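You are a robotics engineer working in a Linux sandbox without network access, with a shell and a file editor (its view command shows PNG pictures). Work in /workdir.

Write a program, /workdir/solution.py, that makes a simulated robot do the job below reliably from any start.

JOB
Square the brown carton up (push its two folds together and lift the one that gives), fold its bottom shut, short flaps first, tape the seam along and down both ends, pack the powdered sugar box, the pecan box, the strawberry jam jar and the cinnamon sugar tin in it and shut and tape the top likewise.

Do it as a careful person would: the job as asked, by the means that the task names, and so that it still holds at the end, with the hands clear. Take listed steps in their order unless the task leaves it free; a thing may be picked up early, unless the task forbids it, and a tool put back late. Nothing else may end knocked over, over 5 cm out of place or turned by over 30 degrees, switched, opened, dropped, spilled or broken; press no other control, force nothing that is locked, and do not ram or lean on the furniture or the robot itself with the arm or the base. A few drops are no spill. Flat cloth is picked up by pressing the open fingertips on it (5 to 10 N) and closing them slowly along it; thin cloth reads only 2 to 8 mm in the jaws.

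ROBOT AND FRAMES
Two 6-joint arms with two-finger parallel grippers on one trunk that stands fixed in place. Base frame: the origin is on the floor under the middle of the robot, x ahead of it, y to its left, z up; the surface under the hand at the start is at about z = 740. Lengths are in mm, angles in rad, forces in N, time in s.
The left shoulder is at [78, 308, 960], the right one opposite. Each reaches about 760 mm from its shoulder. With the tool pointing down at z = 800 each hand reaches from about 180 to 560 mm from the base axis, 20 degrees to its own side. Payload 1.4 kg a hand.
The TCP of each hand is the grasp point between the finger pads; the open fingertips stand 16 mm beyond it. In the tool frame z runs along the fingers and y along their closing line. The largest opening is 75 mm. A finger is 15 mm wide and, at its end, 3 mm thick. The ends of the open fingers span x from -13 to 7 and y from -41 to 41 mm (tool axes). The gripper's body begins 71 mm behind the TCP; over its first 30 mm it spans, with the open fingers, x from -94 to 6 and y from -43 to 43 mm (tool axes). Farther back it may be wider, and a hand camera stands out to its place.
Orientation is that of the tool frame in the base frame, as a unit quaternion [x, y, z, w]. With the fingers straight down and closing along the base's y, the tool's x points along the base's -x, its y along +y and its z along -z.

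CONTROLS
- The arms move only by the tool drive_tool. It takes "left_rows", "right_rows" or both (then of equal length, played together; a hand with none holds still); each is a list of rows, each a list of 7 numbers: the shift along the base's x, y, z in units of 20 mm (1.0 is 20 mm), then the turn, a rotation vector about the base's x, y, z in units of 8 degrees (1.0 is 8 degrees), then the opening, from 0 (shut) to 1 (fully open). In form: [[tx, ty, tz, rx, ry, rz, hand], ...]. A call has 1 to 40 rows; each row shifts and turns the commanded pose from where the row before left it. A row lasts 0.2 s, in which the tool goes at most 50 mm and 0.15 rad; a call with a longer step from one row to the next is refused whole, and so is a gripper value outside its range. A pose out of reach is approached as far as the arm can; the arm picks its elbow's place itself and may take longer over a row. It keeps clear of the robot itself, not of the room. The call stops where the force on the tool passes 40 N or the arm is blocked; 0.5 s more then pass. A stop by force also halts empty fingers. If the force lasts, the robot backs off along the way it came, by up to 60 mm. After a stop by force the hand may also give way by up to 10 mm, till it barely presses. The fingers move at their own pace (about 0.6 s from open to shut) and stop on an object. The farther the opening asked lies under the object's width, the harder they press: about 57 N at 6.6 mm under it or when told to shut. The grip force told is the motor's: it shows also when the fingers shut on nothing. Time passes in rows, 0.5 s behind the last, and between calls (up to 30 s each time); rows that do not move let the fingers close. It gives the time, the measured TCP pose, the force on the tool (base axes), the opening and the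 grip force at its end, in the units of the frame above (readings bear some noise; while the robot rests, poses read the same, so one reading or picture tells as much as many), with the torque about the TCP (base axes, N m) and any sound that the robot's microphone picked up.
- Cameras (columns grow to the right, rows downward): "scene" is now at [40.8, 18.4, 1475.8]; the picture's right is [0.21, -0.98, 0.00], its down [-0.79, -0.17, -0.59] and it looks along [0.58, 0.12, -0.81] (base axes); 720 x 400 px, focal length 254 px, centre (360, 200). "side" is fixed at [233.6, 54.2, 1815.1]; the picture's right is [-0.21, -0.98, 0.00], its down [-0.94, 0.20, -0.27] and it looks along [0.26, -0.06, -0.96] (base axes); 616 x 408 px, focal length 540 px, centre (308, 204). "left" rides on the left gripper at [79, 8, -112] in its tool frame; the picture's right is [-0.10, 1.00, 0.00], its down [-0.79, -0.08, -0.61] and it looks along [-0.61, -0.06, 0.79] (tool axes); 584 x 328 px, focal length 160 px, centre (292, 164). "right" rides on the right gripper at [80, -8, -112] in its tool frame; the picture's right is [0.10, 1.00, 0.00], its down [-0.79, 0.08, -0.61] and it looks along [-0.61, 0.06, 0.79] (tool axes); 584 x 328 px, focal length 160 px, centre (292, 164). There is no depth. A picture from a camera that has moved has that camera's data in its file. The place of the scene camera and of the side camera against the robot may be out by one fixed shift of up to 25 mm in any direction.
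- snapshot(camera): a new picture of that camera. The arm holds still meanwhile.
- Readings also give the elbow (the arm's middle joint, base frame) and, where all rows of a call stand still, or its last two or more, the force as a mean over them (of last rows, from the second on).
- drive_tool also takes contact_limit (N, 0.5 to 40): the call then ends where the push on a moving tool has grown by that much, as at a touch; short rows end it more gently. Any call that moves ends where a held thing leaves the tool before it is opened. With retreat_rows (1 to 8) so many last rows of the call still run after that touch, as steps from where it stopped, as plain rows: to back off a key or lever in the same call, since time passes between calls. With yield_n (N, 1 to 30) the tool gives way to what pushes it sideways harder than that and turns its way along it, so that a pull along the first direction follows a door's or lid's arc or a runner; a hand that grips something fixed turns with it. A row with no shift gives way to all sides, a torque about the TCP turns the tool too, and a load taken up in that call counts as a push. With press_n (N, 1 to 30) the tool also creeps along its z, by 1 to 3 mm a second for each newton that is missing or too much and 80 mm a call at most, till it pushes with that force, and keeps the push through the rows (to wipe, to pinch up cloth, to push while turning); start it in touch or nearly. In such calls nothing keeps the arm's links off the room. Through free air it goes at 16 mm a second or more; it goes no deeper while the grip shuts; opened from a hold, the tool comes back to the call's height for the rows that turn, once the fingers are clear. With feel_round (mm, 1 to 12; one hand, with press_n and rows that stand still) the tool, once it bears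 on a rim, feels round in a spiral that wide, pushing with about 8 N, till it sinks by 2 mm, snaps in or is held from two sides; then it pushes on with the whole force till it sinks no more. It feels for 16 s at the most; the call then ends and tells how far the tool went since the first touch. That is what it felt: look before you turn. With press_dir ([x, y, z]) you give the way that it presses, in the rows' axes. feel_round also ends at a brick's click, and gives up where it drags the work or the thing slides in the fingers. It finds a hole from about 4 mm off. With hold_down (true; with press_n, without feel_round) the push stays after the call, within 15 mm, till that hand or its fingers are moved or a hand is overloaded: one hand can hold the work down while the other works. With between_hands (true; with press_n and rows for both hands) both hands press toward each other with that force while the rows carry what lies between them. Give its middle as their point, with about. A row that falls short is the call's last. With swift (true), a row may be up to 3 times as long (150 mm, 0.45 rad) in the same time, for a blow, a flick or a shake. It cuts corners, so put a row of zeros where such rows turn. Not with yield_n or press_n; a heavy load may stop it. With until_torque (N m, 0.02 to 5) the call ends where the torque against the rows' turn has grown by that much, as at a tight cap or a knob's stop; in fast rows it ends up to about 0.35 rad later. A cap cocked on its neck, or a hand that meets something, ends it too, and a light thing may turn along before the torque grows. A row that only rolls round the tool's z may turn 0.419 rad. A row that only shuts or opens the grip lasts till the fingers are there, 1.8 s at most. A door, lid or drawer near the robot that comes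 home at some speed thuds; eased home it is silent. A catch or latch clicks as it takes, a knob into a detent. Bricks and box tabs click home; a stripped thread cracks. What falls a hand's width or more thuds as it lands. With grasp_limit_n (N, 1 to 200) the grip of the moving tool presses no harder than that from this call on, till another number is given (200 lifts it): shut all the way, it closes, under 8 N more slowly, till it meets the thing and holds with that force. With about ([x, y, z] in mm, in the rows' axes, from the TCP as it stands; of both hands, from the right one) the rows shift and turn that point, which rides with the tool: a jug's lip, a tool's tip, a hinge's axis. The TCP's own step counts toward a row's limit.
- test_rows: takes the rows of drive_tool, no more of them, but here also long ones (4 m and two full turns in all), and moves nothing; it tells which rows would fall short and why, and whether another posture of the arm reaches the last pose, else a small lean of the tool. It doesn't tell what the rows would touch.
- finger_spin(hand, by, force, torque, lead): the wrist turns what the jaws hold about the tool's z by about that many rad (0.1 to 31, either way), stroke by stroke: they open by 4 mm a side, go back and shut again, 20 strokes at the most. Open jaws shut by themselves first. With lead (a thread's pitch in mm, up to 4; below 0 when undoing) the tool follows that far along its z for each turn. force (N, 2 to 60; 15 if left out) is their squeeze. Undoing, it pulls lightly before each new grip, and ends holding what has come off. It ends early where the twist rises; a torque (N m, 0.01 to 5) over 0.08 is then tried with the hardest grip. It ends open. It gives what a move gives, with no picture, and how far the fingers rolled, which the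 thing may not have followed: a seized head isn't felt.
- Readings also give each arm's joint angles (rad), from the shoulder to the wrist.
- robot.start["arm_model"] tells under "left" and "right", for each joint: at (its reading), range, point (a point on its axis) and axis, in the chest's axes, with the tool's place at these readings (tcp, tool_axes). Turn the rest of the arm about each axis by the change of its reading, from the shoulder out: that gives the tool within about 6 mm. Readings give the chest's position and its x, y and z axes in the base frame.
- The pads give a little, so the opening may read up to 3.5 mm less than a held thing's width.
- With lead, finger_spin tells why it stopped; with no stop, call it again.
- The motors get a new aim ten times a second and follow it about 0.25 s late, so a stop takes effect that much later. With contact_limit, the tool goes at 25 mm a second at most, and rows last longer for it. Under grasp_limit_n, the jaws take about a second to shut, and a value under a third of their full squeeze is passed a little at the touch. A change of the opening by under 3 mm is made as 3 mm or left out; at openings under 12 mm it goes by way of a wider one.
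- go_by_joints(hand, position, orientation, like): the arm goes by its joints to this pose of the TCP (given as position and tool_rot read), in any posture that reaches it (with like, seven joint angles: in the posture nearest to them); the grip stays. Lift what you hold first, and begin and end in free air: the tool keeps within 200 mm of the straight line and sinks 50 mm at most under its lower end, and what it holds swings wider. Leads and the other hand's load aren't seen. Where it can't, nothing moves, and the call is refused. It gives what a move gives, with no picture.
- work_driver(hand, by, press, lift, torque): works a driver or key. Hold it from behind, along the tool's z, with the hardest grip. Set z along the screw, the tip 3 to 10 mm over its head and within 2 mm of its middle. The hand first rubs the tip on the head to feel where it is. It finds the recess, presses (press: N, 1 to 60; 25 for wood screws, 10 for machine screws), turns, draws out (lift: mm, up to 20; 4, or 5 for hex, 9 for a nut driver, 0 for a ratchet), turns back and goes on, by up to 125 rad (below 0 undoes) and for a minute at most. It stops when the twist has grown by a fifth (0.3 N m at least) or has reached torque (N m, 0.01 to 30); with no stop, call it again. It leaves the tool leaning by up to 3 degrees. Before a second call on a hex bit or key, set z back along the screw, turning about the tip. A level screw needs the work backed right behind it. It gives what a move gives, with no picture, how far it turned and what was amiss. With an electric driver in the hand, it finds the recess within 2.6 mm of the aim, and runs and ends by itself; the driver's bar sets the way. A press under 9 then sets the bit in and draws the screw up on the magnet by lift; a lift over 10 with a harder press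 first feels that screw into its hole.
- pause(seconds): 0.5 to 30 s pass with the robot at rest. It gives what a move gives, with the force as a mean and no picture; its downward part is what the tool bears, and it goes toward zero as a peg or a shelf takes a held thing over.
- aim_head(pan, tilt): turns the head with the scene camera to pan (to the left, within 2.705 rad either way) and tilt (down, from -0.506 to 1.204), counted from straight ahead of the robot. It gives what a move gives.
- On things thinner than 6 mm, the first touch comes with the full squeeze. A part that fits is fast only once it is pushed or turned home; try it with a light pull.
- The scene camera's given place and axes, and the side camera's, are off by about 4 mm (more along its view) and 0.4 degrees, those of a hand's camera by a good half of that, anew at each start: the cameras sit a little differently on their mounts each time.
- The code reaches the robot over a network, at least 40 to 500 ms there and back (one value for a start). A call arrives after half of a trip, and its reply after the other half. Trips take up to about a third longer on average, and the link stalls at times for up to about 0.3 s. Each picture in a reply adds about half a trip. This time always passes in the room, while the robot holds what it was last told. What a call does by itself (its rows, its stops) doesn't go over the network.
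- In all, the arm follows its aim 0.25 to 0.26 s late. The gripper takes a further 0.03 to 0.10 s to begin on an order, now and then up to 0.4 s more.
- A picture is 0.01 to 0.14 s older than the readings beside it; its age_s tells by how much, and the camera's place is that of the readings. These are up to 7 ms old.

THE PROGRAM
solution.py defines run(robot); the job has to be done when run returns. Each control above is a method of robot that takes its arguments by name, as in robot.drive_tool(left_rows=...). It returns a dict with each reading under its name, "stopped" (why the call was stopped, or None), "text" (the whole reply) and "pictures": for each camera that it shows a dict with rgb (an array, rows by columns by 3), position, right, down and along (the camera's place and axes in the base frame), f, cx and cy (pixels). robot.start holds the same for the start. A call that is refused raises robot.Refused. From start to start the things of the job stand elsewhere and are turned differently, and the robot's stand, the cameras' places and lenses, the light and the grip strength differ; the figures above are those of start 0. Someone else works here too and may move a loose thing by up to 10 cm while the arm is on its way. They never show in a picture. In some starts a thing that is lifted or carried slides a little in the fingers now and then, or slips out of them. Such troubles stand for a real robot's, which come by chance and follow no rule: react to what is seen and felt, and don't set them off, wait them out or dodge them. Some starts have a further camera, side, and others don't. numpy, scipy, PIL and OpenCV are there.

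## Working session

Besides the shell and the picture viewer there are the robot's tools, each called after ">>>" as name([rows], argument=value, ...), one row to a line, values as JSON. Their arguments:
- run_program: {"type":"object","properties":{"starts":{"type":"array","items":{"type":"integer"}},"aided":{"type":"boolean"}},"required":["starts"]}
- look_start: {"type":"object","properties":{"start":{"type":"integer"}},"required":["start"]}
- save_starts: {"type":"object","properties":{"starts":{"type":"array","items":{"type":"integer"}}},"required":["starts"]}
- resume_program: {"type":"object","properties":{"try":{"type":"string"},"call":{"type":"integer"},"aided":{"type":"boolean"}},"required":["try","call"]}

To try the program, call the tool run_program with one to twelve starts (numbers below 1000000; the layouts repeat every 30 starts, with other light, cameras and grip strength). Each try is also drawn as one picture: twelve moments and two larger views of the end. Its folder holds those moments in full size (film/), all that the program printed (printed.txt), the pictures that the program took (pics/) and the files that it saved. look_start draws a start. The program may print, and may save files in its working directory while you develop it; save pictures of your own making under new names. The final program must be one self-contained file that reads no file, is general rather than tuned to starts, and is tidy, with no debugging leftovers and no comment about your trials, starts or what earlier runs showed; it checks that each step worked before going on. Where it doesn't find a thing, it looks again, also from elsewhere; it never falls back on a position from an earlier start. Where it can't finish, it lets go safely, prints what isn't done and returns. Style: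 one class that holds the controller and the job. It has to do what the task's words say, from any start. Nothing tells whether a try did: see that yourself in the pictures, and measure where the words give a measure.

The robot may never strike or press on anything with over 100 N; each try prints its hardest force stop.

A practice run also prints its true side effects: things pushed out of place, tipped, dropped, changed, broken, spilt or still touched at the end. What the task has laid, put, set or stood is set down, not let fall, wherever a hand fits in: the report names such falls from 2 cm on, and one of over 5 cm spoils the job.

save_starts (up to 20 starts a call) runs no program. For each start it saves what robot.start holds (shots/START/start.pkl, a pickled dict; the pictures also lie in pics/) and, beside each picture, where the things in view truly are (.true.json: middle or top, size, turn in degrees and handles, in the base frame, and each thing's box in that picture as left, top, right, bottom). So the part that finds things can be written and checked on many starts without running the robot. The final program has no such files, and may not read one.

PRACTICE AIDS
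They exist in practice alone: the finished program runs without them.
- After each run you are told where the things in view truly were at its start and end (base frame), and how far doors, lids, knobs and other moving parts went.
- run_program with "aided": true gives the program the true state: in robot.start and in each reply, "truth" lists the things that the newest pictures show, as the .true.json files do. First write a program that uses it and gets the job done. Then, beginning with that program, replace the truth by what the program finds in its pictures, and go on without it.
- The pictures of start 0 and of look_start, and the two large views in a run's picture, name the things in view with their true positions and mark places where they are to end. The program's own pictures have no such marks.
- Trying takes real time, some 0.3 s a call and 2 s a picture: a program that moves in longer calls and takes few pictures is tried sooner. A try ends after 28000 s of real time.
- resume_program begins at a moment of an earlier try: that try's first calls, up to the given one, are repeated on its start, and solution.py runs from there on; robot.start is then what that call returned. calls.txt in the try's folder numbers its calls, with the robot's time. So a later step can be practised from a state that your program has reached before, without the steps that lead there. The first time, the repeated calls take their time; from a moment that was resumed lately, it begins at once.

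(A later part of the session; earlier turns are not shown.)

```bash
cd /workdir; cat dev/lib1.py; cat dev/tru.py
```

```text
import numpy as np, time, json, os, pickle, sys
from scipy.spatial.transform import Rotation as Rot
np.set_printoptions(precision=1, suppress=True, linewidth=170)
def unit(v):
    v=np.asarray(v,float); return v/np.linalg.norm(v)
def frame(z,x):
    z=unit(z); x=np.asarray(x,float); x=unit(x-z*(x@z)); return np.c_[x,np.cross(z,x),z]
def Rz(d):
    c,s=np.cos(np.radians(d)),np.sin(np.radians(d)); return np.array([[c,-s,0],[s,c,0],[0,0,1]])
def Ry(d):
    c,s=np.cos(np.radians(d)),np.sin(np.radians(d)); return np.array([[c,0,s],[0,1,0],[-s,0,c]])
def Rx(d):
    c,s=np.cos(np.radians(d)),np.sin(np.radians(d)); return np.array([[1,0,0],[0,c,-s],[0,s,c]])
def rv(R): return Rot.from_matrix(R).as_rotvec()
def rm(w): return Rot.from_rotvec(w).as_matrix()
def V(*a): return np.array(a,float)
UP=V(0,0,1)
DOWN=frame([0,0,-1],[-1,0,0])
LO=np.array([-148,-88,2,-88,-88,-118.]); HI=np.array([148,118,168,88,88,118.])
T0=np.array([[0,0,1],[0,1,0],[-1,0,0.]])
FR=np.array([0.36,0.98,1.05,1.3,1.05,0.8])
HS=('left','right')
KP=np.array([80,80,80,10,10,10.])
def base(h): return np.array([60,300 if h=='left' else -300,960.])
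def ik(h,p,R):
    W=np.asarray(p,float)-166.3*R[:,2]-44*R[:,0]-base(h)
    q1=np.degrees(np.arctan2(W[1],W[0])); M=Rz(-q1)@R@T0.T
    z=M[:,0]; q5=np.degrees(np.arcsin(np.clip(z[1],-1,1))); ph=np.degrees(np.arctan2(-z[2],z[0]))
    if ph<-120: ph+=360
    N=Rz(-q5)@Ry(-ph)@M; q6=np.degrees(np.arctan2(N[2,1],N[1,1]))
    r=np.hypot(W[0],W[1])-20-74*np.cos(np.radians(ph)); hh=W[2]+74*np.sin(np.radians(ph))
    d=np.hypot(r,hh); a,b=264,252.3
    c=(d*d-a*a-b*b)/(2*a*b)
    e=np.arccos(np.clip(c,-1,1)); q2=np.degrees(np.arctan2(r,hh)-np.arctan2(b*np.sin(e),a+b*np.cos(e)))
    q3=np.degrees(e)+13.76; q4=ph-(q2+q3-90)
    q=np.array([q1,q2,q3,q4,q5,q6])
    return q,min((q-LO).min(),(HI-q).min(),np.degrees(e)-10-max(0,d-a-b))
def fk(h,q,full=False):
    R=Rz(q[0]); P=[base(h)+R@[20,0,0]]
    R=R@Ry(q[1]); P.append(P[-1]+R@[0,0,264]); R=R@Ry(q[2]-90); P.append(P[-1]+R@[245,0,60])
    R=R@Ry(q[3]); P.append(P[-1]+R@[74,0,0]); R=R@Rz(q[4])@Rx(q[5])@T0
    p=P[-1]+R@[44,0,166.3]
    return (p,R,P) if full else (p,R)
def jac(h,q):
    p,R=fk(h,q); J=np.zeros((6,6))
    for j in range(6):
        d=np.zeros(6); d[j]=0.01; p2,R2=fk(h,q+d)
        J[:3,j]=(p2-p)/1000/np.radians(0.01); J[3:,j]=rv(R2@R.T)/np.radians(0.01)
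    return J
def lever(h,q):
    p,R,P=fk(h,q,True); ax=Rz(q[0])[:,1]
    M=[((P[0]+P[1])/2,1.3),((P[1]+P[2])/2,1.0),((P[2]+P[3])/2,0.5),(p+R@V(-40,0,-115),1.0)]
    return V(0,*[sum(m*np.cross(c-P[j],-UP)@ax for c,m in M[j:])/1000 for j in range(3)],0,0)
def fric(h,q,tau=0):
    L=lever(h,q)
    return V(.33,.77,.26,1.23,1,.89)+V(0,.95,1.45,2.25,0,0)*np.abs(L-tau/9.8),V(0,-.35*L[1],-.1,0,0,0)
def tool(az,tilt,camaz=None,cam=None):
    """tool pointing down, leaning by tilt toward azimuth az; camera side toward camaz"""
    z=Rz(az)@V(np.sin(np.radians(tilt)),0,-np.cos(np.radians(tilt)))
    if cam is not None: return frame(z,cam)
    return rm(np.radians(tilt)*(Rz(az)@V(0,-1,0)))@frame(-UP,Rz(camaz)@V(1,0,0))
def tip(p,R,off=(-3,0,16)): return (np.asarray(p,float)-R@np.array(off,float),R)
CAMP={'left':np.array([79,8,-112.]),'right':np.array([80,-8,-112.])}
class B:
    def __init__(s,robot):
        s.r=robot; s.last=robot.start; s.quiet=False
        if os.path.exists('/workdir/dev/resume.pkl') and robot.start['t']>0:
            st=pickle.load(open('/workdir/dev/resume.pkl','rb')); s.__dict__.update(st); s.n0=st['n']
            if 'v2' not in s.mem: s.fr={h:np.sign(s.fr[h]) for h in HS}; s.load={h:np.zeros(6) for h in HS}
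        else:
            s.qd={h:s.q(h) for h in HS}; s.cmd={h:s.pose(h) for h in HS}
            s.fr={h:np.zeros(6) for h in HS}; s.load={h:np.zeros(6) for h in HS}
            s.grip={h:min(1,s.last[h+'_grip_width']/75) for h in HS}; s.n=0; s.mem={}
        s.F=s.mem.setdefault('F',{h:np.zeros(3) for h in HS})
        s.states={}; s.mem['v2']=1; s.ff=s.mem.setdefault('ff',{h:np.zeros(6) for h in HS})
    def call(s,name,**kw):
        r=getattr(s.r,name)(**kw); s.n+=1
        if 'left_position' in r: s.last=r
        else: s.last={**s.last,**{k:v for k,v in r.items() if k in('truth','pictures')}}
        return r
    def save(s):
        s.states[s.n]=pickle.loads(pickle.dumps({k:getattr(s,k) for k in ('qd','cmd','fr','load','grip','n','mem')}))
        pickle.dump(s.states,open('states.pkl','wb'))
    def pose(s,h):
        return np.array(s.last[h+'_position'],float), Rot.from_quat(s.last[h+'_tool_rot']).as_matrix()
    def q(s,h):
        j=np.degrees(s.last[h+'_joint angles']); g=-1 if h=='left' else 1
        return V(g*j[0],j[1],j[3],j[4],-g*(j[5]-90),g*j[6])
    def aim(s,h): return fk(h,s.qd[h])
    def show(s,tag,hs=HS):
        s.save()
        for h in hs if not s.quiet or s.last['stopped'] else ():
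            p,R=s.pose(h); a=s.aim(h)
            print(f"#{s.n} {tag} {h[0]} t{s.last['t']:.0f} p",p,'e',p-a[0],'dq',s.q(h)-s.qd[h],'F',np.array(s.last[h+'_ft_force']),'w',s.last[h+'_grip_width'],s.last['stopped'] or '')
        for l in s.last['text'].split('\n'):
            if not l.startswith(('t:','left_','right_','chest','head','left joints','right joints','stop')): print('   >>',l[:250])
    def play(s,tag,paths,G={},hold=0,F={},**kw):
        rows={}
        for h,path in paths.items():
            p0,R0=s.cmd[h]; rr=[]; g=float(G.get(h,s.grip[h]))
            F0=s.F[h]; F1=np.array(F.get(h,F0),float); s.F[h]=F1
            for i,q in enumerate(path):
                Fi=F0+(F1-F0)*(i+1)/len(path); ff=np.zeros(6)
                W=s.mem.get('W'+h)
                if Fi.any() or W:
                    Rq=fk(h,q)[1]; w=np.r_[Fi,np.cross(Rq@s.mem.get('at'+h,V(0,0,0)),Fi)/1000]
                    if W: w=w+np.r_[UP*W[0],np.cross(Rq@W[1],UP*W[0])/1000]
                    ff=np.degrees(jac(h,q).T@w/KP)
                s.fr[h]=np.clip(s.fr[h]+(q-s.qd[h]+0.3*(ff-s.ff[h]))/0.12,-1,1); s.ff[h]=ff
                s.load[h]=s.load[h]*np.exp(-np.abs(q-s.qd[h])/2); s.qd[h]=q; f,sag=fric(h,q,np.radians(ff)*KP)
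                p,R=fk(h,np.clip(q+s.fr[h]*f+sag+s.load[h]+ff,LO+[0,0,16,.5,.5,.5],HI-.5))
                d=p-p0; w=rv(R@R0.T); k=min(1,49/(np.linalg.norm(d)+1e-9),0.148/(np.linalg.norm(w)+1e-9)); d*=k; w*=k
                rr.append([*map(float,d/20),*map(float,np.degrees(w)/8),g]); p0,R0=p0+d,rm(w)@R0
            rows[h+'_rows']=rr+[[0,0,0,0,0,0,g]]*hold; s.cmd[h]=(p0,R0); s.grip[h]=g
        N=len(next(iter(rows.values())))
        for k in range(0,N,40):
            s.call('drive_tool',**{a:b[k:k+40] for a,b in rows.items()},**kw)
            if s.last['stopped'] and 'left the tool' in s.last['stopped']:
                print('   ..',tag,s.last['stopped'][:40],[s.pose(h)[0]-s.aim(h)[0] for h in HS])
                import re; i=k+int(re.search(r'row (\d+)',s.last['stopped']).group(1))-1
                for h in HS: s.cmd[h]=s.pose(h)
                n=len(next(iter(paths.values())))-min(i,N-hold-1)
                return s.play(tag,{h:[paths[h][-n]]*2+paths[h][-n:] if h in paths else [s.qd[h]]*(n+2) for h in HS},{},hold,{},**kw)
            if s.last['stopped'] or 'out of reach' in s.last['text']:
                for h in paths: s.cmd[h]=s.pose(h); s.qd[h]=s.q(h); s.fr[h]=np.zeros(6); s.F[h]=np.zeros(3)
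                break
        s.show(tag,list(paths)); return s.last
    def go(s,tag='',step=25,ang=0.09,n=None,hold=1,joint=False,**kw):
        """targets: pose or list of poses"""
        T={h:kw.pop(h) for h in HS if h in kw}
        G={h:kw.pop('g'+h[0]) for h in HS if 'g'+h[0] in kw}
        F={h:kw.pop('f'+h[0]) for h in HS if 'f'+h[0] in kw}
        for h in [*G,*F]:
            if h not in T: T[h]=s.aim(h)
        T={h:(t if isinstance(t,list) else [t]) for h,t in T.items()}
        K=max(len(t) for t in T.values())
        cur={h:s.aim(h) for h in T}; out={h:[] for h in T}
        for k in range(K):
            nx={}
            for h,t in T.items():
                p,R=t[min(k,len(t)-1)]; nx[h]=(np.array(p,float),cur[h][1] if R is None else R)
            def path(h,n):
                (p0,R0),(p,R)=cur[h],nx[h]; us=np.arange(1,n+1)/n
                if joint:
                    a,b=ik(h,p0,R0)[0],ik(h,p,R)[0]; return [fk(h,a+(b-a)*u) for u in us]
                w=rv(R@R0.T); return [(p0+(p-p0)*u,rm(w*u)@R0) for u in us]
            m=n or 1
            if n is None:
                for h in T:
                    P=[cur[h]]+path(h,6)
                    for a,b in zip(P,P[1:]): m=max(m,int(np.ceil(6*max(np.linalg.norm(a[0]-b[0])/step,np.linalg.norm(rv(b[1]@a[1].T))/ang)-1e-6)))
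            for h in T:
                q,mg=ik(h,*nx[h])
                if mg<0: print('   !! unreachable',tag,h,nx[h][0],q,mg)
                out[h]+=[ik(h,*x)[0] for x in path(h,m)]
            cur=nx
        return s.play(tag,out,G,hold,F,**kw)
    def settle(s,tag,*hs,tol=2,k=3):
        for i in range(k):
            todo=[h for h in hs if np.linalg.norm(s.pose(h)[0]-s.aim(h)[0])>tol or np.abs(s.q(h)-s.qd[h]).max()>0.7]
            if not todo: break
            for h in todo:
                e=np.clip(s.qd[h],LO+1,HI-1)-s.q(h); big=np.abs(e)>0.15; same=e*s.fr[h]>0.9*np.abs(e)
                s.load[h]=np.where(big,np.where(same,s.load[h]+e,0),s.load[h]); s.fr[h]=np.where(big,np.sign(e),s.fr[h])
            qq=s.quiet; s.quiet=True
            s.play(tag,{h:[s.qd[h]] for h in todo},hold=2); s.quiet=qq
        s.show(tag+'*',hs)
    def snap(s,*cs):
        for c in cs: r=s.call('snapshot',camera=c)
        s.save(); return r
    def truth(s): return {t['name'].replace('brown carton ','').replace('brown ',''):t for t in s.last['truth']}
    def state(s,tag=''):
        T=s.truth(); c=T.get('carton'); i=T.get('inside')
        print('   ~',tag,'C',c and (c['centre'],c['yaw'],c['tilt']),'I',i and i['top'],' '.join(f"{''.join(w[:1] for w in n.split()) if 'wall' in n else n[0]+n.split()[1][0].upper()}={t['now']:g}" for n,t in sorted(T.items(),key=lambda x:x[0].split()[1:]+[x[0]]) if 'now' in t))
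    def tipz(s,h):
        p,R=s.pose(h); return (p+R@V(-3,0,16))[2]-740
def look(h,pos,at,up):
    a=unit(V(*at)-V(*pos)); Rc=frame(a,up); s=1 if h=='right' else -1
    Rt=Rc@frame(V(-0.61,0.06*s,0.79),V(0.79,-0.08*s,0.61)).T
    return V(*pos)-Rt@CAMP[h],Rt
def lookat(h,pos,at,zmin=800,leads=(15,25)):
    best=None; pos=V(*pos); d=unit(V(*at)-pos); u0=unit(np.cross(d,V(0.01,0.02,1)))
    for a in range(0,360,15):
        for lead in leads:
            up=rm(d*np.radians(a))@u0
            p,R=look(h,pos,pos+d*np.cos(np.radians(lead))-up*np.sin(np.radians(lead)),up); m=ik(h,p,R)[1]
            m=min(m,(min((p+R@V(*x))[2] for x in [(0,0,16),(-94,60,-71),(-94,-60,-71),(95,0,-112)])-zmin)/2)
            if best is None or m>best[0]: best=(m,p,R)
    if best[0]<0: print('  !! lookat',best[0])
    return best[1:]
from scipy.optimize import least_squares
def sd(a): return np.sin(np.radians(a))
def cd(a): return np.cos(np.radians(a))
def AZ(a): return V(cd(a),sd(a),0)
def azof(v): return np.degrees(np.arctan2(v[1],v[0]))
def carton(b,snap=('scene',),show=True):
    """true pose: origin = front wall centre, R columns X,Y,Z; theta"""
    if snap: b.snap(*snap)
    T=b.truth(); th=b.mem.get('th',2.)
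    for k,f in (('left wall',lambda v:v),('right wall',lambda v:v),('back wall',lambda v:180-v)):
        if k in T: th=f(T[k]['now']); break
    u=V(cd(th),0,sd(th)); n=V(-sd(th),0,cd(th))
    W={'front':V(0,0,0),'left':V(-100,0,1.9)+70*u+1.9*n,'right':V(100,0,1.9)+70*u-1.9*n,'back':V(0,0,3.8)+140*u}
    M=[];Q=[]
    if 'carton' in T and T['carton']['size'][2]<10: M.append(V(0,0,0)); Q.append(T['carton']['centre'])
    for w,c in W.items():
        if w+' wall' in T: M.append(c); Q.append(T[w+' wall']['centre'])
        for e,s in(('bottom',-1),('top',1)):
            t=T.get(f'{w} {e} flap')
            if t: M.append(c+V(0,s*(55.6 if w in('front','back') else 51.8),0)); Q.append(t['pivot'])
    M=np.array(M);Q=np.array(Q,float)
    R=Rot.align_vectors(Q-Q.mean(0),M-M.mean(0))[0].as_matrix(); O=Q.mean(0)-R@M.mean(0)
    b.mem['th']=th; c=O+R@(V(0,0,1.9)+70*u)
    fl=' '.join(f"{n[0]}{n.split()[1][0].upper()}={t['now']:.0f}" for n,t in sorted(T.items(),key=lambda x:x[0].split()[1:]+[x[0]]) if 'flap' in n and abs(t['now'])>1.5)
    if show: print(f"   ~#{b.n} th {th:.0f} c",c,f"Xaz {azof(R[:,0]):.0f} up",(R[2]*100).round(),fl,f'res{np.abs(M@R.T+O-Q).max():.0f}',[k for k in T if 'tape' in k and 'gun' not in k] or '')
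    return O,R,th,c
def margin(h,poses): return min(ik(h,*x)[1] for x in poses)
HAND=np.array([(x,y*s,z) for s in(1,-1) for x,y,z in [(-3,41,16),(6,43,-71),(-94,43,-71),(-94,43,-101),(95,15,-110),(95,15,-135),(-10,35,-166),(-78,35,-166),(-44,45,-200)]],float)
def turn_path(c0,R0,c1,R1,n=6):
    w=rv(R1@R0.T); out=[]
    for u in np.linspace(0,1,n+1):
        R=rm(w*u)@R0; c=c0+(c1-c0)*u
        c[2]=740+np.abs(R[2])@V(104,127,74)+8; out.append((c,R))
    return [(c0,R0)]+out+[(c1,R1)]
def squeeze_grip(h,path,show=True):
    c0,R0=path[0]; X=R0[:,0]*np.sign(-R0[1,0]); s=1 if h=='left' else -1; fw=np.cross(UP,X); best=[]
    for al in (20,25,30,37,44):
        for be in range(-10,100,10):
            r=fw*cd(be)-UP*sd(be); z=s*X*cd(al)+r*sd(al)
            for cs in ((1,-1) if al<=30 else (-1,)):
                p,R=tip(c0-s*X*104,frame(z,cs*r),(-12,0,16) if cs==1 else (6,0,16))
                loc=(R0.T@(p-c0),R0.T@R); P=[(c+Rc@loc[0],Rc@loc[1]) for c,Rc in path]
                zm=min((p+HAND[2:9].tolist()@R.T)[:,2].min() for p,R in P); zm=min(zm,min((p+HAND[11:]@R.T)[:,2].min() for p,R in P))
                best.append((min(margin(h,P),(zm-750)/2),al,be,cs,margin(h,P),zm,loc))
    best.sort(key=lambda x:-x[0])
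    if show: print('   grip',h,[np.round(x[1:6]).tolist() for x in best[:5]])
    return best[0][-1]
SHUT=np.array([(x,y*s,z) for s in(1,-1) for x,y,z in [(6,25,-40),(-50,25,-40),(6,65,-75),(-94,65,-75),(-94,43,-101),(95,15,-110),(95,15,-135),(-10,35,-166),(-78,35,-166),(-44,45,-200)]],float)
def pivot_poses(h,path,show=True):
    s=1 if h=='left' else -1; best=[]
    for az in range(30,111,10):
        for tilt in (40,50,60):
            for roll in range(0,360,30):
                R=tool(az,tilt,camaz=az+roll); P=[];cl=99;zm=1e9
                for c,Rc in path:
                    X=Rc[:,0]*np.sign(-Rc[1,0]); w=c-s*X*104; p,_=tip(w,R); P.append((p,R))
                    Q=p+SHUT@R.T; cl=min(cl,((Q-w)@(-s*X)).min()); zm=min(zm,Q[:,2].min())
                best.append((min(margin(h,P),(zm-790)/2,cl-8),az,tilt,roll,margin(h,P),zm,cl,P))
    best.sort(key=lambda x:-x[0])
    if show: print('   pivot',h,[np.round(x[1:7]).tolist() for x in best[:5]])
    return best[0][-1]
def force(b,h):
    """contact force on the world from joint deflection"""
    q=b.q(h); qc=ik(h,*b.cmd[h])[0]; f,sag=fric(h,q,np.radians(b.ff[h])*KP); tau=KP*np.radians(qc-q-b.load[h]-b.fr[h]*f-sag)
    J=jac(h,q)[:3]; W=1/(KP*np.radians(FR))
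    return np.linalg.lstsq((J*W).T,tau*W,rcond=None)[0]
def flip(b,c0,R0,c1,R1,F=10):
    path=turn_path(c0,R0,c1,R1); loc=squeeze_grip('left',path,False); PR=pivot_poses('right',path,False)
    PL=[(c+R@loc[0],R@loc[1]) for c,R in path]; XS=[R[:,0]*np.sign(-R[1,0]) for c,R in path]; X=XS[0]
    off=lambda x,d: (x[0]+d,x[1])
    def rep(): print('      e',[b.pose(h)[0]-b.aim(h)[0] for h in HS],'F',[force(b,h) for h in HS]); carton(b)
    b.go('over',left=off(PL[0],-X*40+UP*60),right=off(PR[0],X*40+UP*60),gl=1,gr=0,joint=True)
    b.go('dn',left=off(PL[0],-X*20),right=off(PR[0],X*20)); b.settle('s','left','right')
    b.go('in',left=PL[0],right=PR[0],step=5); rep()
    b.go('sq',fl=X*F/2,fr=-X*F/2,n=4); rep()
    b.go('sq',fl=X*F,fr=-X*F,n=4); rep()
    for i in range(1,len(path)):
        b.go('t',left=PL[i],right=PR[i],fl=XS[i]*F,fr=-XS[i]*F,step=10,ang=0.06,hold=0)
        rep()
    X=XS[-1]
    b.go('rel',left=off(PL[-1],-X*25),right=off(PR[-1],X*25),fl=(0,0,0),fr=(0,0,0),step=5); carton(b)
    b.go('away',left=off(PL[-1],-X*50+UP*40),right=off(PR[-1],X*30+UP*20+V(-40,0,0)))
def stand(b,c0,R0,c1,R1,gam=30):
    """lying box (centre c0, columns right, away, up); pinch upper near flap; near end goes up"""
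    Rt=frame(V(cd(gam),sd(gam),0),V(-sd(gam),cd(gam),0)); pt=V(-35,-113,72)
    def hand(c,R,back=0,dip=0):
        Q=rm(np.radians(dip)*np.cross(Rt[:,2],-UP))@Rt; return c+R@(pt-Q[:,2]*back),R@Q
    path=turn_path(c0,R0,c1,R1); print('   margins',[round(ik('left',*hand(c,R))[1]) for c,R in path])
    p,R=hand(c0,R0,70,12)
    b.go('over',left=(p+UP*30,R),gl=0.8,joint=True); b.go('pre',left=hand(c0,R0,50,10)); b.settle('s','left')
    b.go('in',left=hand(c0,R0,0,5),step=8); b.snap('left'); b.go('grip',gl=0,n=4); print('   w',b.last['left_grip_width']); carton(b)
    for i,(c,R) in enumerate(path[1:]):
        b.go('t',left=hand(c+UP*(12 if i<7 else 0),R),step=12,ang=0.07,hold=0)
        if i in(0,3,6,7): carton(b)
    b.go('open',gl=0.6,n=4); carton(b)
    b.go('out',left=(hand(c1,R1)[0]+UP*60-R1[:,0]*50,None)); carton(b)
def cloud(w=0):
    P=[]
    for s in (1,-1):
        for z in np.linspace(16,-71,8):
            for u in np.linspace(0,1,5):
                P.append((7+u*(-20-0.93*(16-z)),s*(w/2+3+0.2*(16-z)),z))
        for x in np.linspace(6,-94,6):
            for z in (-75,-90): P.append((x,s*62,z))
            for z in (-105,-135,-166,-200): P.append((-44+(x+44)*0.7,s*35,z))
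        for x in np.linspace(6,95,6): P+=[(x,s*(16 if x>60 else 6),-104),(x,s*(16 if x>60 else 6),-130)]
    return np.array(P,float)
def boxdist(Q,lo,hi):
    d=np.maximum(np.array(lo)-Q,Q-np.array(hi)); return np.linalg.norm(np.maximum(d,0),axis=1)+np.minimum(d.max(1),0)
```

```bash
cd /workdir; cat dev/fl.py; cat dev/gun.py; cat dev/flip.py
```

```text
DRY=False
class Box:
    def __init__(s,b,zh=918): s.b=b; s.zh=zh; s.loc()
    def loc(s):
        O,C,s.th,c=carton(s.b); s.az=azof(C[:,0]); s.c=V(*c[:2],0); s.C=Rz(s.az)
    def P(s,*x): return s.c+s.C@V(*x)
    def D(s,*x): return s.C@V(*x)
    def rep(s,*hs):
        b=s.b
        if not DRY: print('      ',*[f"{h[0]} e {s.C.T@(b.pose(h)[0]-b.aim(h)[0])} F {s.C.T@force(b,h)}" for h in hs]); carton(b)
    def arc(s,side,a,y,r=58,out=0):
        return s.P(side*(102-r*sd(a)+(4+out)*cd(a)),y,s.zh+r*cd(a)+(4+out)*sd(a))
    def ff(s,side,a,T,r=58): return -(s.D(side,0,0)*cd(a)+UP*sd(a))*T/r
    def straddle(s,side,a,w=75,**k):
        R=tool(0,np.interp(a,[30,120],[14,3]),camaz=s.az-90); off=V(-3,side*(w/2+1.5),16)
        s.b.mem['atright']=off
        return tip(s.arc(side,a,-35,**k),R,off)
    def sweep(s,h,side,pose,a0,a1,f=3.5,hold=None,r=56,da=12,H=102,ax=0,fmax=9):
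        """closed-loop fold; pose(a, shift) -> tcp pose"""
        b=s.b; a=a0; shift=top=0; n=s.D(side,0,0) if ax==0 else s.D(0,side,0); log=[]
        if hold: p0=b.pose(hold)[0]; F0=b.F[hold].copy()
        for i in range(24):
            aim=min(a1,a+da); p,R=pose(aim); F=-(n*cd(aim-5)+UP*sd(aim-5))*f
            kw={h:(p+n*shift,R),'f'+h[0]:F}
            if hold: kw['f'+hold[0]]=F0-F*V(1,1,0)
            b.go('sw',n=3,hold=0,**kw)
            if hold: u=(b.pose(hold)[0]-p0)@n; top=max(top,u); shift=u-top-4
            p,R=b.pose(h); t=p+R@b.mem['at'+h]-s.c-n*(H+shift)-UP*(s.zh+4*ax); rr=np.hypot(t@n,t[2])
            a=(np.degrees(np.arctan2(-t@n,t[2])+np.arcsin(4/max(rr,20)))+90)%360-90; lag=np.radians(aim-a)*r
            if DRY: a=aim; lag=0
            log.append(f'{a:.0f}/{rr:.0f}/{f:.1f}/{shift:.0f}')
            if a>a1-5: break
            f=np.clip(f+0.15*lag,0,fmax)
            if i%3==2 and not DRY: print('     ',*log); log=[]; carton(b)
        print('     ',*log); carton(b)
    def over(s,side,seq):
        for a,w in seq: s.b.go('a',right=s.straddle(side,a,w),gr=w/75,fr=-UP*3.5*sd(a),step=4)
        s.rep('right')
    def release(s,side):
        b=s.b
        b.go('rel',right=s.straddle(side,140,42),gr=42/75,fr=-UP*2,step=6); b.go('rel',right=s.straddle(side,117,54,r=54),gr=54/75,fr=(0,0,0),step=6)
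        b.go('rel',right=(b.aim('right')[0]+UP*65,None),step=10); s.rep('right')
    def larc(s,side,a,x,r=54,out=0):
        return s.P(x,side*(72-r*sd(a)+(3.5+out)*cd(a)),s.zh+4+r*cd(a)+(3.5+out)*sd(a))
    def pinch(s,side,a,back=0,lift=0):
        Q=Rx(side*a); R=s.C@Q@tool(0,82,camaz=180)
        return s.P(-88-back,side*72,s.zh+4+lift)+s.C@Q@V(0,0,50),R
    def roll(s,side,D):
        b=s.b; b.mem['atleft']=V(0,0,0)
        b.go('pre',left=s.pinch(side,0,55),gl=0.5); b.go('in',left=s.pinch(side,0),step=12); b.go('grip',gl=0,n=4); s.rep('left')
        b.go('load',fl=-UP*D,n=2,hold=0)
        for k in ((12,25,38),(50,62,74)):
            b.go('roll',left=[s.pinch(side,a) for a in k],ang=0.08); s.rep('left')
    def press(s,y,z,w):
        R=tool(s.az+60,8,camaz=s.az-25); s.b.mem['atright']=V(-3,0,16)
        return tip(s.P(74,y,s.zh+6+z),R)
    def unpinch(s,side):
        b=s.b
        b.go('open',left=s.pinch(side,72,0,3),gl=16/75,fl=(0,0,0),n=4); b.go('out',left=s.pinch(side,72,50,3),step=10)
    def longs(s):
        b=s.b
        b.go('up',right=(b.aim('right')[0]+UP*(s.zh+102-b.aim('right')[0][2]),tool(s.az+90,20,camaz=s.az-90)),gr=0)
        s.roll(1,4.5); s.loc()
        b.go('over',right=s.press(20,50,0)); b.go('on',right=s.press(20,14,0),step=10); b.go('pr',fr=-UP*5,n=2); s.rep('right')
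        s.unpinch(1); b.go('pr',right=s.press(20,0,0),fr=-UP*11,n=4); s.rep('right'); s.loc()
        s.roll(-1,1.5)
        b.go('rise',right=s.press(18,26,0),fr=-UP*5,n=5); s.rep('right')
        b.go('spread',right=s.press(0,26,0),gr=40/75,n=6); b.go('on',right=s.press(0,14,0),fr=-UP*10,n=4); s.rep('right')
        s.unpinch(-1); b.go('pr',right=s.press(0,0,0),fr=-UP*18,n=4); s.rep('right'); s.loc()
    def keep(s,z):
        s.b.mem['atleft']=V(7,0,16); return tip(s.P(-58,0,s.zh+6+z),tool(s.az,45,camaz=s.az+180),V(7,0,16))
    def handover(s):
        b=s.b
        b.go('over',left=(s.keep(40)[0]+s.D(-30,0,0),s.keep(0)[1]),gl=30/75); b.go('on',left=[s.keep(20),s.keep(0)],step=10)
        b.go('swap',fl=-UP*7,fr=-UP*11,n=3); b.go('swap',fl=-UP*13,fr=(0,0,0),n=3); s.rep('left','right')
        b.go('up',right=s.press(0,50,0),step=12); s.rep('left')
ROLLER=V(143,-52,29)
class Gun:
    def __init__(s,b,lean=0,hx=-70):
        s.b=b; s.Rg=Ry(-lean)@frame(-UP,V(1,0,0)); s.pg=V(hx,-17,29)
    def tl(s,x): return s.Rg.T@(V(*x)-s.pg)
    def fetch(s,O,yaw):
        b=s.b; O=V(O[0],O[1],740); p=O+Rz(yaw)@s.pg
        while ik('right',p,Rz(yaw)@s.Rg)[0][5]>114 or ik('right',p,Rz(yaw)@s.Rg)[0][5]<-114: yaw+=1
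        R=Rz(yaw)@s.Rg; b.mem['gunpose']=(p,R); print('   gun yaw',yaw,ik('right',p,R))
        b.go('up',right=(p+V(-20,20,170),R),joint=True,gr=1,fr=(0,0,0)); b.go('dn',right=[(p+UP*60,R),(p,R)],step=15); b.settle('s','right')
        b.go('grip',gr=0,n=4); b.mem['Wright']=(5.0,s.tl((20,-5,25))); b.mem['atright']=s.tl(ROLLER)
        b.go('lift',right=(p+V(-10,10,150),R),step=12)
    def at(s,K,X,z,psi,y=0):
        gx=-UP*cd(psi)-K.D(1,0,0)*sd(psi); G=frame(-K.D(0,1,0),gx); R=G@s.Rg
        return K.P(X,y,z)-R@s.tl(ROLLER),R
    def back(s):
        b=s.b; p,R=b.mem['gunpose']
        b.go('carry',right=[(V(440,-520,1020),tool(10,40,cam=V(0,1,0))),(p+V(-10,10,150),R)],joint=True,fr=(0,0,0))
        b.go('dn',right=[(p+UP*40,R),(p+UP*4,R)],step=12); b.settle('s','right'); b.mem['Wright']=None
        b.go('dn',right=(p,R),n=4); b.go('open',gr=1,n=4); b.go('up',right=(p+V(-10,10,130),R),step=15)
    def tape(s,K,top):
        b=s.b; P,D=K.P,K.D; dX=0
        def pos():
            p,R=b.pose('right'); return K.C.T@(p+R@s.tl(ROLLER)-K.c)-UP*top
        def mv(t,X,z,psi,f=None,**k):
            if f is not None: k['fr']=D(f[0],0,f[1])
            b.go(t,right=s.at(K,X+dX,top+z,psi),**k)
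            if not DRY: print('   ',t,'roller',pos(),b.last['stopped'] or '')
        mv('pre',135,-46,28); b.settle('s','right')
        mv('in',113,-46,28,step=6); mv('pr',113,-46,28,(-4.5,0),n=5,hold=2)
        if not DRY: dX=pos()[0]-113
        for z in (-28,-10): mv('up',115,z,28,step=4)
        mv('c1',113,6,26,(-1,0),n=5); mv('c2',100,13,24,(0,0),n=4); mv('c3',96,11,22,(0,-6),n=4)
        mv('al',55,11,14,step=6); mv('al',15,11,12,step=6); carton(b)
        p,R=b.aim('left'); b.go('off',fl=(0,0,0),n=3); b.mem['atleft']=V(-3,0,16)
        RL=tool(K.az-40,50,camaz=K.az-40+240); br=lambda z:tip(P(-70,58,top+z),RL)
        b.go('off',left=[(p+D(-15,0,25),R),br(25)],gl=0); b.go('on',left=br(0),step=8); b.go('pr',fl=-UP*10,n=4); K.rep('left')
        mv('al',-40,11,-15,step=6); mv('al',-96,11,-45,step=6); carton(b)
        mv('c',-104,11,-50,(0,-1.5),n=4); mv('c',-118,6,-56,(0,0),n=4); mv('c',-116,-9,-56,n=4); mv('pr',-115,-9,-56,(4,0),n=5); K.rep('left')
        for z in (-27,-46): mv('dn',-115,z,-56,step=4)
        K.rep('left'); mv('cut',-118,-46,-40,(0,0),n=4); mv('cut',-150,-35,-35,step=8); carton(b)
def flip2(K,F=5,y0=-25):
    b=K.b; P,D=K.P,K.D
    def at(y,z,out=0,u=0):
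        be=52-14*u; RL=tool(K.az,60+8*u,camaz=K.az+85+90*u); RR=frame(D(-sd(27),cd(27)*sd(be),-cd(27)*cd(be)),D(0,-cd(be),-sd(be)))
        oR=min([V(-3,g*40.5,16) for g in(1,-1)],key=lambda o:(RR@o)@D(1,0,0)); oL=V(-3,0,16); b.mem['atleft']=oL; b.mem['atright']=oR
        return dict(left=tip(P(-104-out,y,z),RL,oL),right=tip(P(104+out,y,z),RR,oR))
    def rep():
        if DRY: return
        O,C,th,c=carton(b,show=False); print('      ',*[f"{h[0]} {K.C.T@(b.pose(h)[0]+b.pose(h)[1]@b.mem['at'+h]-K.c)}" for h in HS],'c',K.C.T@(c-K.c),'ang %.0f'%np.degrees(np.arctan2(-C[:,1]@D(0,1,0),-C[2,1])),'az %.0f'%azof(C[:,0]))
    a=at(y0,930,35); b.go('over',**a,gl=0,gr=1,joint=True); b.go('dn',**at(y0,826,20)); b.settle('s','left','right')
    b.go('in',**at(y0,826),step=5); rep()
    b.go('sq',fl=D(F,0,0),fr=D(-F,0,0),n=8); rep()
    for y,z,u in ((-30,860,0),(-40,885,0),(-50,898,0),(-55,900,.3),(-55,900,.6),(-55,900,1),(-45,880,1),(-10,866,1),(25,838,1)):
        b.go('t',**at(y,z,0,u),step=6); rep()
    b.go('rel',fl=(0,0,0),fr=(0,0,0),n=4); b.go('rel',**at(25,842,20,1),step=6); carton(b)
```

```bash
cd /workdir; for r in 018 019 033 038 047 049 060 067 068; do echo "=== $r"; awk '/^def run/{p=1} p' runs/${r}_start0/solution.py 2>/dev/null || ls runs/${r}*; done; cat dev/geo.py
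```

```text
=== 018
def run(robot):
    b=B(robot); T=b.truth(); c=T['carton']
    O=V(*c['centre'][:2],740); Y=c['yaw']; C=Rz(Y); ex=C[:,0]
    P=lambda x,y,z: O+C@V(x,y,z)
    RL=tool(-78,44,camaz=192); RR=tool(Y+180,-3,camaz=Y-90)
    y=0
    b.quiet=True
    b.go('up',left=tip(P(-114,y,120),RL),right=tip(P(256,y,120),RR),gl=0,gr=0,joint=True)
    b.go('dn',left=tip(P(-114,y,25),RL),right=tip(P(256,y,25),RR))
    b.settle('s','left','right')
    b.go('dn',left=tip(P(-114,y,-3),RL),right=tip(P(256,y,-6),RR),step=6)
    zl,zr=b.tipz('left'),b.tipz('right'); print('z',zl,zr)
    b.go('up',right=tip(P(256,y,zr+2),RR),step=6,fl=-UP*5)
    b.quiet=False
    b.go('in',right=tip(P(222,y,zr+2),RR),step=4); b.state()
    b.snap('right','left')
    p0=b.pose('right')[0]
    for f in (6,12,18,24,30,35):
        b.go(f'f{f}',fl=ex*f*0.8-UP*5,fr=-ex*f,n=4); b.state()
        if np.linalg.norm(b.pose('right')[0]-p0)>30 or b.last['stopped']: break
    b.snap('right','left')
    for z in (6,12,20):
        b.go(f'z{z}',right=tip(P(222,y,zr+2+z),RR),step=4); b.state()
=== 019
def run(robot):
    b=B(robot)
    C=Rz(-102); ex=C[:,0]
    p,R=b.aim('right')
    b.go('f',fr=-ex*28,n=3)
    for z in (8,14,20,30,45,60):
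        b.go(f'z{z}',right=(p+UP*z-ex*z*z/400,R),step=4); b.state()
        if z in (20,60): b.snap('left','right')
=== 033
def run(robot):
    b=B(robot); b.quiet=True
    O,C,th,c=carton(b); O[2]=740; ex,ey=C[:,0],C[:,1]; C=Rz(azof(ex)); ex,ey=C[:,0],C[:,1]
    P=lambda x,y,z: O+C@V(x,y,z)
    def vc(th,out=0):
        tau=min(50,90-th/2); z=-ex*sd(tau)-UP*cd(tau); R=frame(z,-ey)
        corner=P(100,0,3.8)+140*(ex*cd(th)+UP*sd(th))+V(0,0,3.8)+ex*3.8*np.tan(np.radians(90-th/2))*0.5
        return tip(corner+z*(min(25,20/np.tan(np.radians(th/2)))-out),R)
    print([round(ik('right',*vc(t))[1]) for t in (35,60,90,120,145)])
    b.go('off',right=(b.aim('right')[0]+ex*40+UP*40,None),fr=(0,0,0))
    b.go('pre',right=vc(th,50),gr=40/75,joint=True); b.settle('s','right')
    b.go('in',right=vc(th),step=8); carton(b,('right',))
    b.go('a',right=[vc(t) for t in (45,55,65)],step=8,fr=-ex*3); carton(b)
    b.go('a',right=[vc(t) for t in (75,88)],step=8,fr=-ex*3-UP*4); carton(b)
    b.go('a',fr=-ex*3-UP*10,n=4); carton(b,('right','scene'))
    b.go('l',left=[(b.aim('left')[0]-ex*25+UP*50,None),(V(350,150,900),None)],fl=(0,0,0)); carton(b)
    for a in (105,120,135,145):
        b.go('a',right=vc(a),step=8,fr=-ex*2-UP*10); carton(b)
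    b.snap('right')
    b.go('a',right=[vc(a) for a in (130,115,100)],step=8,fr=-UP*3); carton(b)
    b.go('a',right=[vc(90,10),vc(85,50)],step=8,fr=(0,0,0)); carton(b)
=== 038
def run(robot):
    b=B(robot); b.quiet=True
    O,C,th,c=carton(b)
    b.go('park',right=(V(330,-480,950),DOWN),joint=True)
    stand(b,c,Rz(azof(C[:,0])),V(440,-240,867),Rz(-60)@Rx(-90))
=== 047
def run(robot):
    b=B(robot); b.quiet=True; K=Box(b); P,D=K.P,K.D
    def over(side,seq):
        for a,w in seq: b.go('a',right=K.straddle(side,a,w),gr=w/75,fr=-UP*3.5*sd(a),step=4)
        K.rep('right')
    def release(side):
        b.go('rel',right=K.straddle(side,130,60),gr=60/75,fr=(0,0,0),step=6); b.go('rel',right=[K.straddle(side,95),K.straddle(side,55)],gr=1,step=8); K.rep('right')
    p,R=b.aim('right'); b.go('out',right=(p+D(25,-25,0),R),gr=1)
    b.go('o',right=K.straddle(1,0,out=20)); b.settle('s','right'); b.go('a',right=K.straddle(1,0),step=6)
    K.sweep('right',1,lambda a:K.straddle(1,a),0,95,f=2.5); over(1,[(120,54)])
    b.go('open',gl=0.6,n=3); p,R=b.aim('left'); b.go('out',left=(p+UP*45-D(30,0,0),R),gl=0.8); K.loc()
    OL=V(3,0,16); b.mem['atleft']=OL
    def faceL(a,**k): return tip(K.arc(-1,a,-15,r=54,**k),tool(K.az,np.interp(a,[0,40,120],[80,50,43]),camaz=K.az+180),OL)
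    p,R=faceL(0,out=50); b.go('pre',left=[(p+UP*50,R),faceL(0,out=25)],gl=1); b.settle('s','left'); b.go('a',left=faceL(0),step=6); K.rep('left')
    F0=b.F['right'].copy()
    K.sweep('left',-1,faceL,0,120,f=2.5,hold='right')
    b.go('a',left=[faceL(80),faceL(40)],fl=(0,0,0),fr=F0,step=8); K.rep('left')
    b.go('back',left=tip(P(-230,0,990),faceL(30)[1],OL))
    over(1,[(140,44),(160,26)]); release(1); K.loc()
    if not DRY and b.truth()['left bottom flap']['now']<35: return
    p,R=K.straddle(-1,45); b.go('up',right=[(b.aim('right')[0]+UP*25,None),(p+UP*25,R)]); b.settle('s','right')
    over(-1,[(55,75),(75,75),(95,75)]); over(-1,[(120,58),(140,44),(160,26)]); release(-1)
=== 049
def run(robot):
    b=B(robot); b.quiet=True; K=Box(b); P,D=K.P,K.D
    OL=V(-1,0,16); b.mem['atleft']=OL
    def faceL(a,**k): return tip(K.arc(-1,a,-12,r=54,**k),tool(K.az,np.interp(a,[0,30,75,120],[78,70,48,43]),camaz=K.az+180),OL)
    p,R=faceL(0,out=50); b.go('pre',left=[(p+UP*50,R),faceL(0,out=25)],gl=55/75); b.settle('s','left'); b.go('a',left=faceL(0),step=6); K.rep('left')
    F0=b.F['right'].copy()
    K.sweep('left',-1,faceL,0,120,f=3,hold='right',r=54)
    b.go('a',left=[faceL(80),faceL(40)],fl=(0,0,0),fr=F0,step=8); K.rep('left')
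    b.go('back',left=tip(P(-230,0,990),faceL(30)[1],OL)); K.loc()
    K.over(1,[(140,44),(160,26)]); K.release(1); K.loc()
    if not DRY and b.truth()['left bottom flap']['now']<35: return
    p,R=K.straddle(-1,45); b.go('up',right=[(b.aim('right')[0]+UP*30,R),(p+UP*25,R)],gr=1); b.settle('s','right')
    K.over(-1,[(55,75),(75,75),(95,75)]); K.over(-1,[(120,58),(140,44),(160,26)]); K.release(-1)
=== 060
def run(robot):
    b=B(robot); b.quiet=True; K=Box(b); P,D=K.P,K.D
    K.longs(); K.handover(); b.snap('left','right')
=== 067
def run(robot):
    b=B(robot); b.quiet=True; K=Box(b)
    flip2(K)
=== 068
def run(robot):
    b=B(robot); b.quiet=True; K=Box(b); P,D=K.P,K.D; g=Gun(b,12); top=924
    b.go('hold',fl=-UP*7,n=4)
    R=tool(K.az+90,40,camaz=K.az); b.mem['atright']=V(-3,0,16)
    if not DRY:
        b.go('o',right=[(b.aim('right')[0]+UP*20+D(10,-90,0),None),tip(P(85,-100,900),R)],gr=0)
        for y in (-70,-58,-48,-38):
            b.go('push',right=tip(P(85,y,900),R),fr=D(0,2,0),step=4); K.rep('left')
            if azof(carton(b,(),False)[1][:,0])>-56: break
        b.go('o',right=[tip(P(85,-100,900),R),tip(P(120,-110,960),R)],fr=(0,0,0))
    K.loc(); b.go('hold',left=K.keep(0))
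    g.fetch((509,-581),13)
    b.go('carry',right=[(V(440,-520,1020),tool(10,40,cam=V(0,1,0))),g.at(K,160,top-15,25)],joint=True); K.loc()
    g.tape(K,top)
"""rough solid model of hand and arm for clearance checks"""
import numpy as np
from lib1 import *
def boxes(w,h='right'):
    Bx=[]
    for s in (1,-1):
        for z0,z1 in zip(np.linspace(16,-71,9)[:-1],np.linspace(16,-71,9)[1:]):
            d=16-z1; t=3+0.2*d; y=sorted((s*w/2,s*(w/2+t)))
            Bx.append(((-13-0.93*max(0,d-5),y[0],z1),(7,y[1],z0),'tip' if d<25 else 'finger'))
    r=43+22*(1-w/75); cy=-8 if h=='right' else 8
    Bx+=[((-94,-r,-101),(6,r,-71),'rail'),((-80,-36,-215),(-8,36,-101),'motor'),((-8,cy-6,-150),(70,cy+6,-118),'camarm'),((64,cy-17,-132),(98,cy+17,-100),'cam')]
    return Bx
_c={}
def points(w,h):
    k=(round(w/5),h)
    if k not in _c:
        P=[];N=[]
        for lo,hi,n in boxes(k[0]*5,h):
            g=np.stack(np.meshgrid(*[np.linspace(a,b,max(2,int(np.ceil((b-a)/6))+1)) for a,b in zip(lo,hi)],indexing='ij'),-1).reshape(-1,3)
            g=g[((g==np.array(lo))|(g==np.array(hi))).any(1)]; P.append(g); N+=[n]*len(g)
        _c[k]=(np.vstack(P),np.array(N))
    return _c[k]
def bdist(Q,lo,hi):
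    d=np.maximum(np.array(lo)-Q,Q-np.array(hi)); return np.linalg.norm(np.maximum(d,0),axis=1)+np.minimum(d.max(1),0)
def world(h,p,R,w):
    P,N=points(w,h); return p+P@R.T,N
def links(h,p,R):
    P=fk(h,ik(h,p,R)[0],True)[2]
    return np.vstack([np.linspace(a,b,12) for a,b in zip(P[1:],P[2:])])
def handhand(L,Rr):
    Q,N=world('left',*L); p,R,w=Rr; q=(Q-p)@R; best=(1e9,'')
    for lo,hi,n in boxes(w):
        d=bdist(q,lo,hi); i=d.argmin()
        if d[i]<best[0]: best=(d[i],N[i]+'/'+n)
    a,b=links('left',*L[:2]),links('right',*Rr[:2]); Q2=world('right',*Rr)[0][::7]
    for A,Bq,r,n in ((a,b,80,'arm/arm'),(a,Q2,40,'arm/hand'),(b,Q[::7],40,'hand/arm')):
        d=np.linalg.norm(A[:,None]-Bq[None],axis=2).min()-r
        if d<best[0]: best=(d,n)
    return best
def handboxes(h,p,R,w,c,C,panels,skip=('tip',)):
    Q,N=world(h,p,R,w); m=~np.isin(N,skip); Q,N=(Q[m]-c)@C,N[m]; best=(1e9,'')
    for n,(lo,hi) in panels.items():
        d=bdist(Q,lo,hi); i=d.argmin()
        if d[i]<best[0]: best=(d[i],N[i]+'/'+n)
    return best
def panels(zh=918,longs=True):
    top=zh+75 if longs else zh+6
    return {'front':((-102,-74,740),(102,-70,top)),'back':((-102,70,740),(102,74,top)),'lw':((-104,-70,740),(-100,70,zh+2)),'rw':((100,-70,740),(104,70,zh+2)),'table':((-900,-900,0),(900,900,740))}
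```

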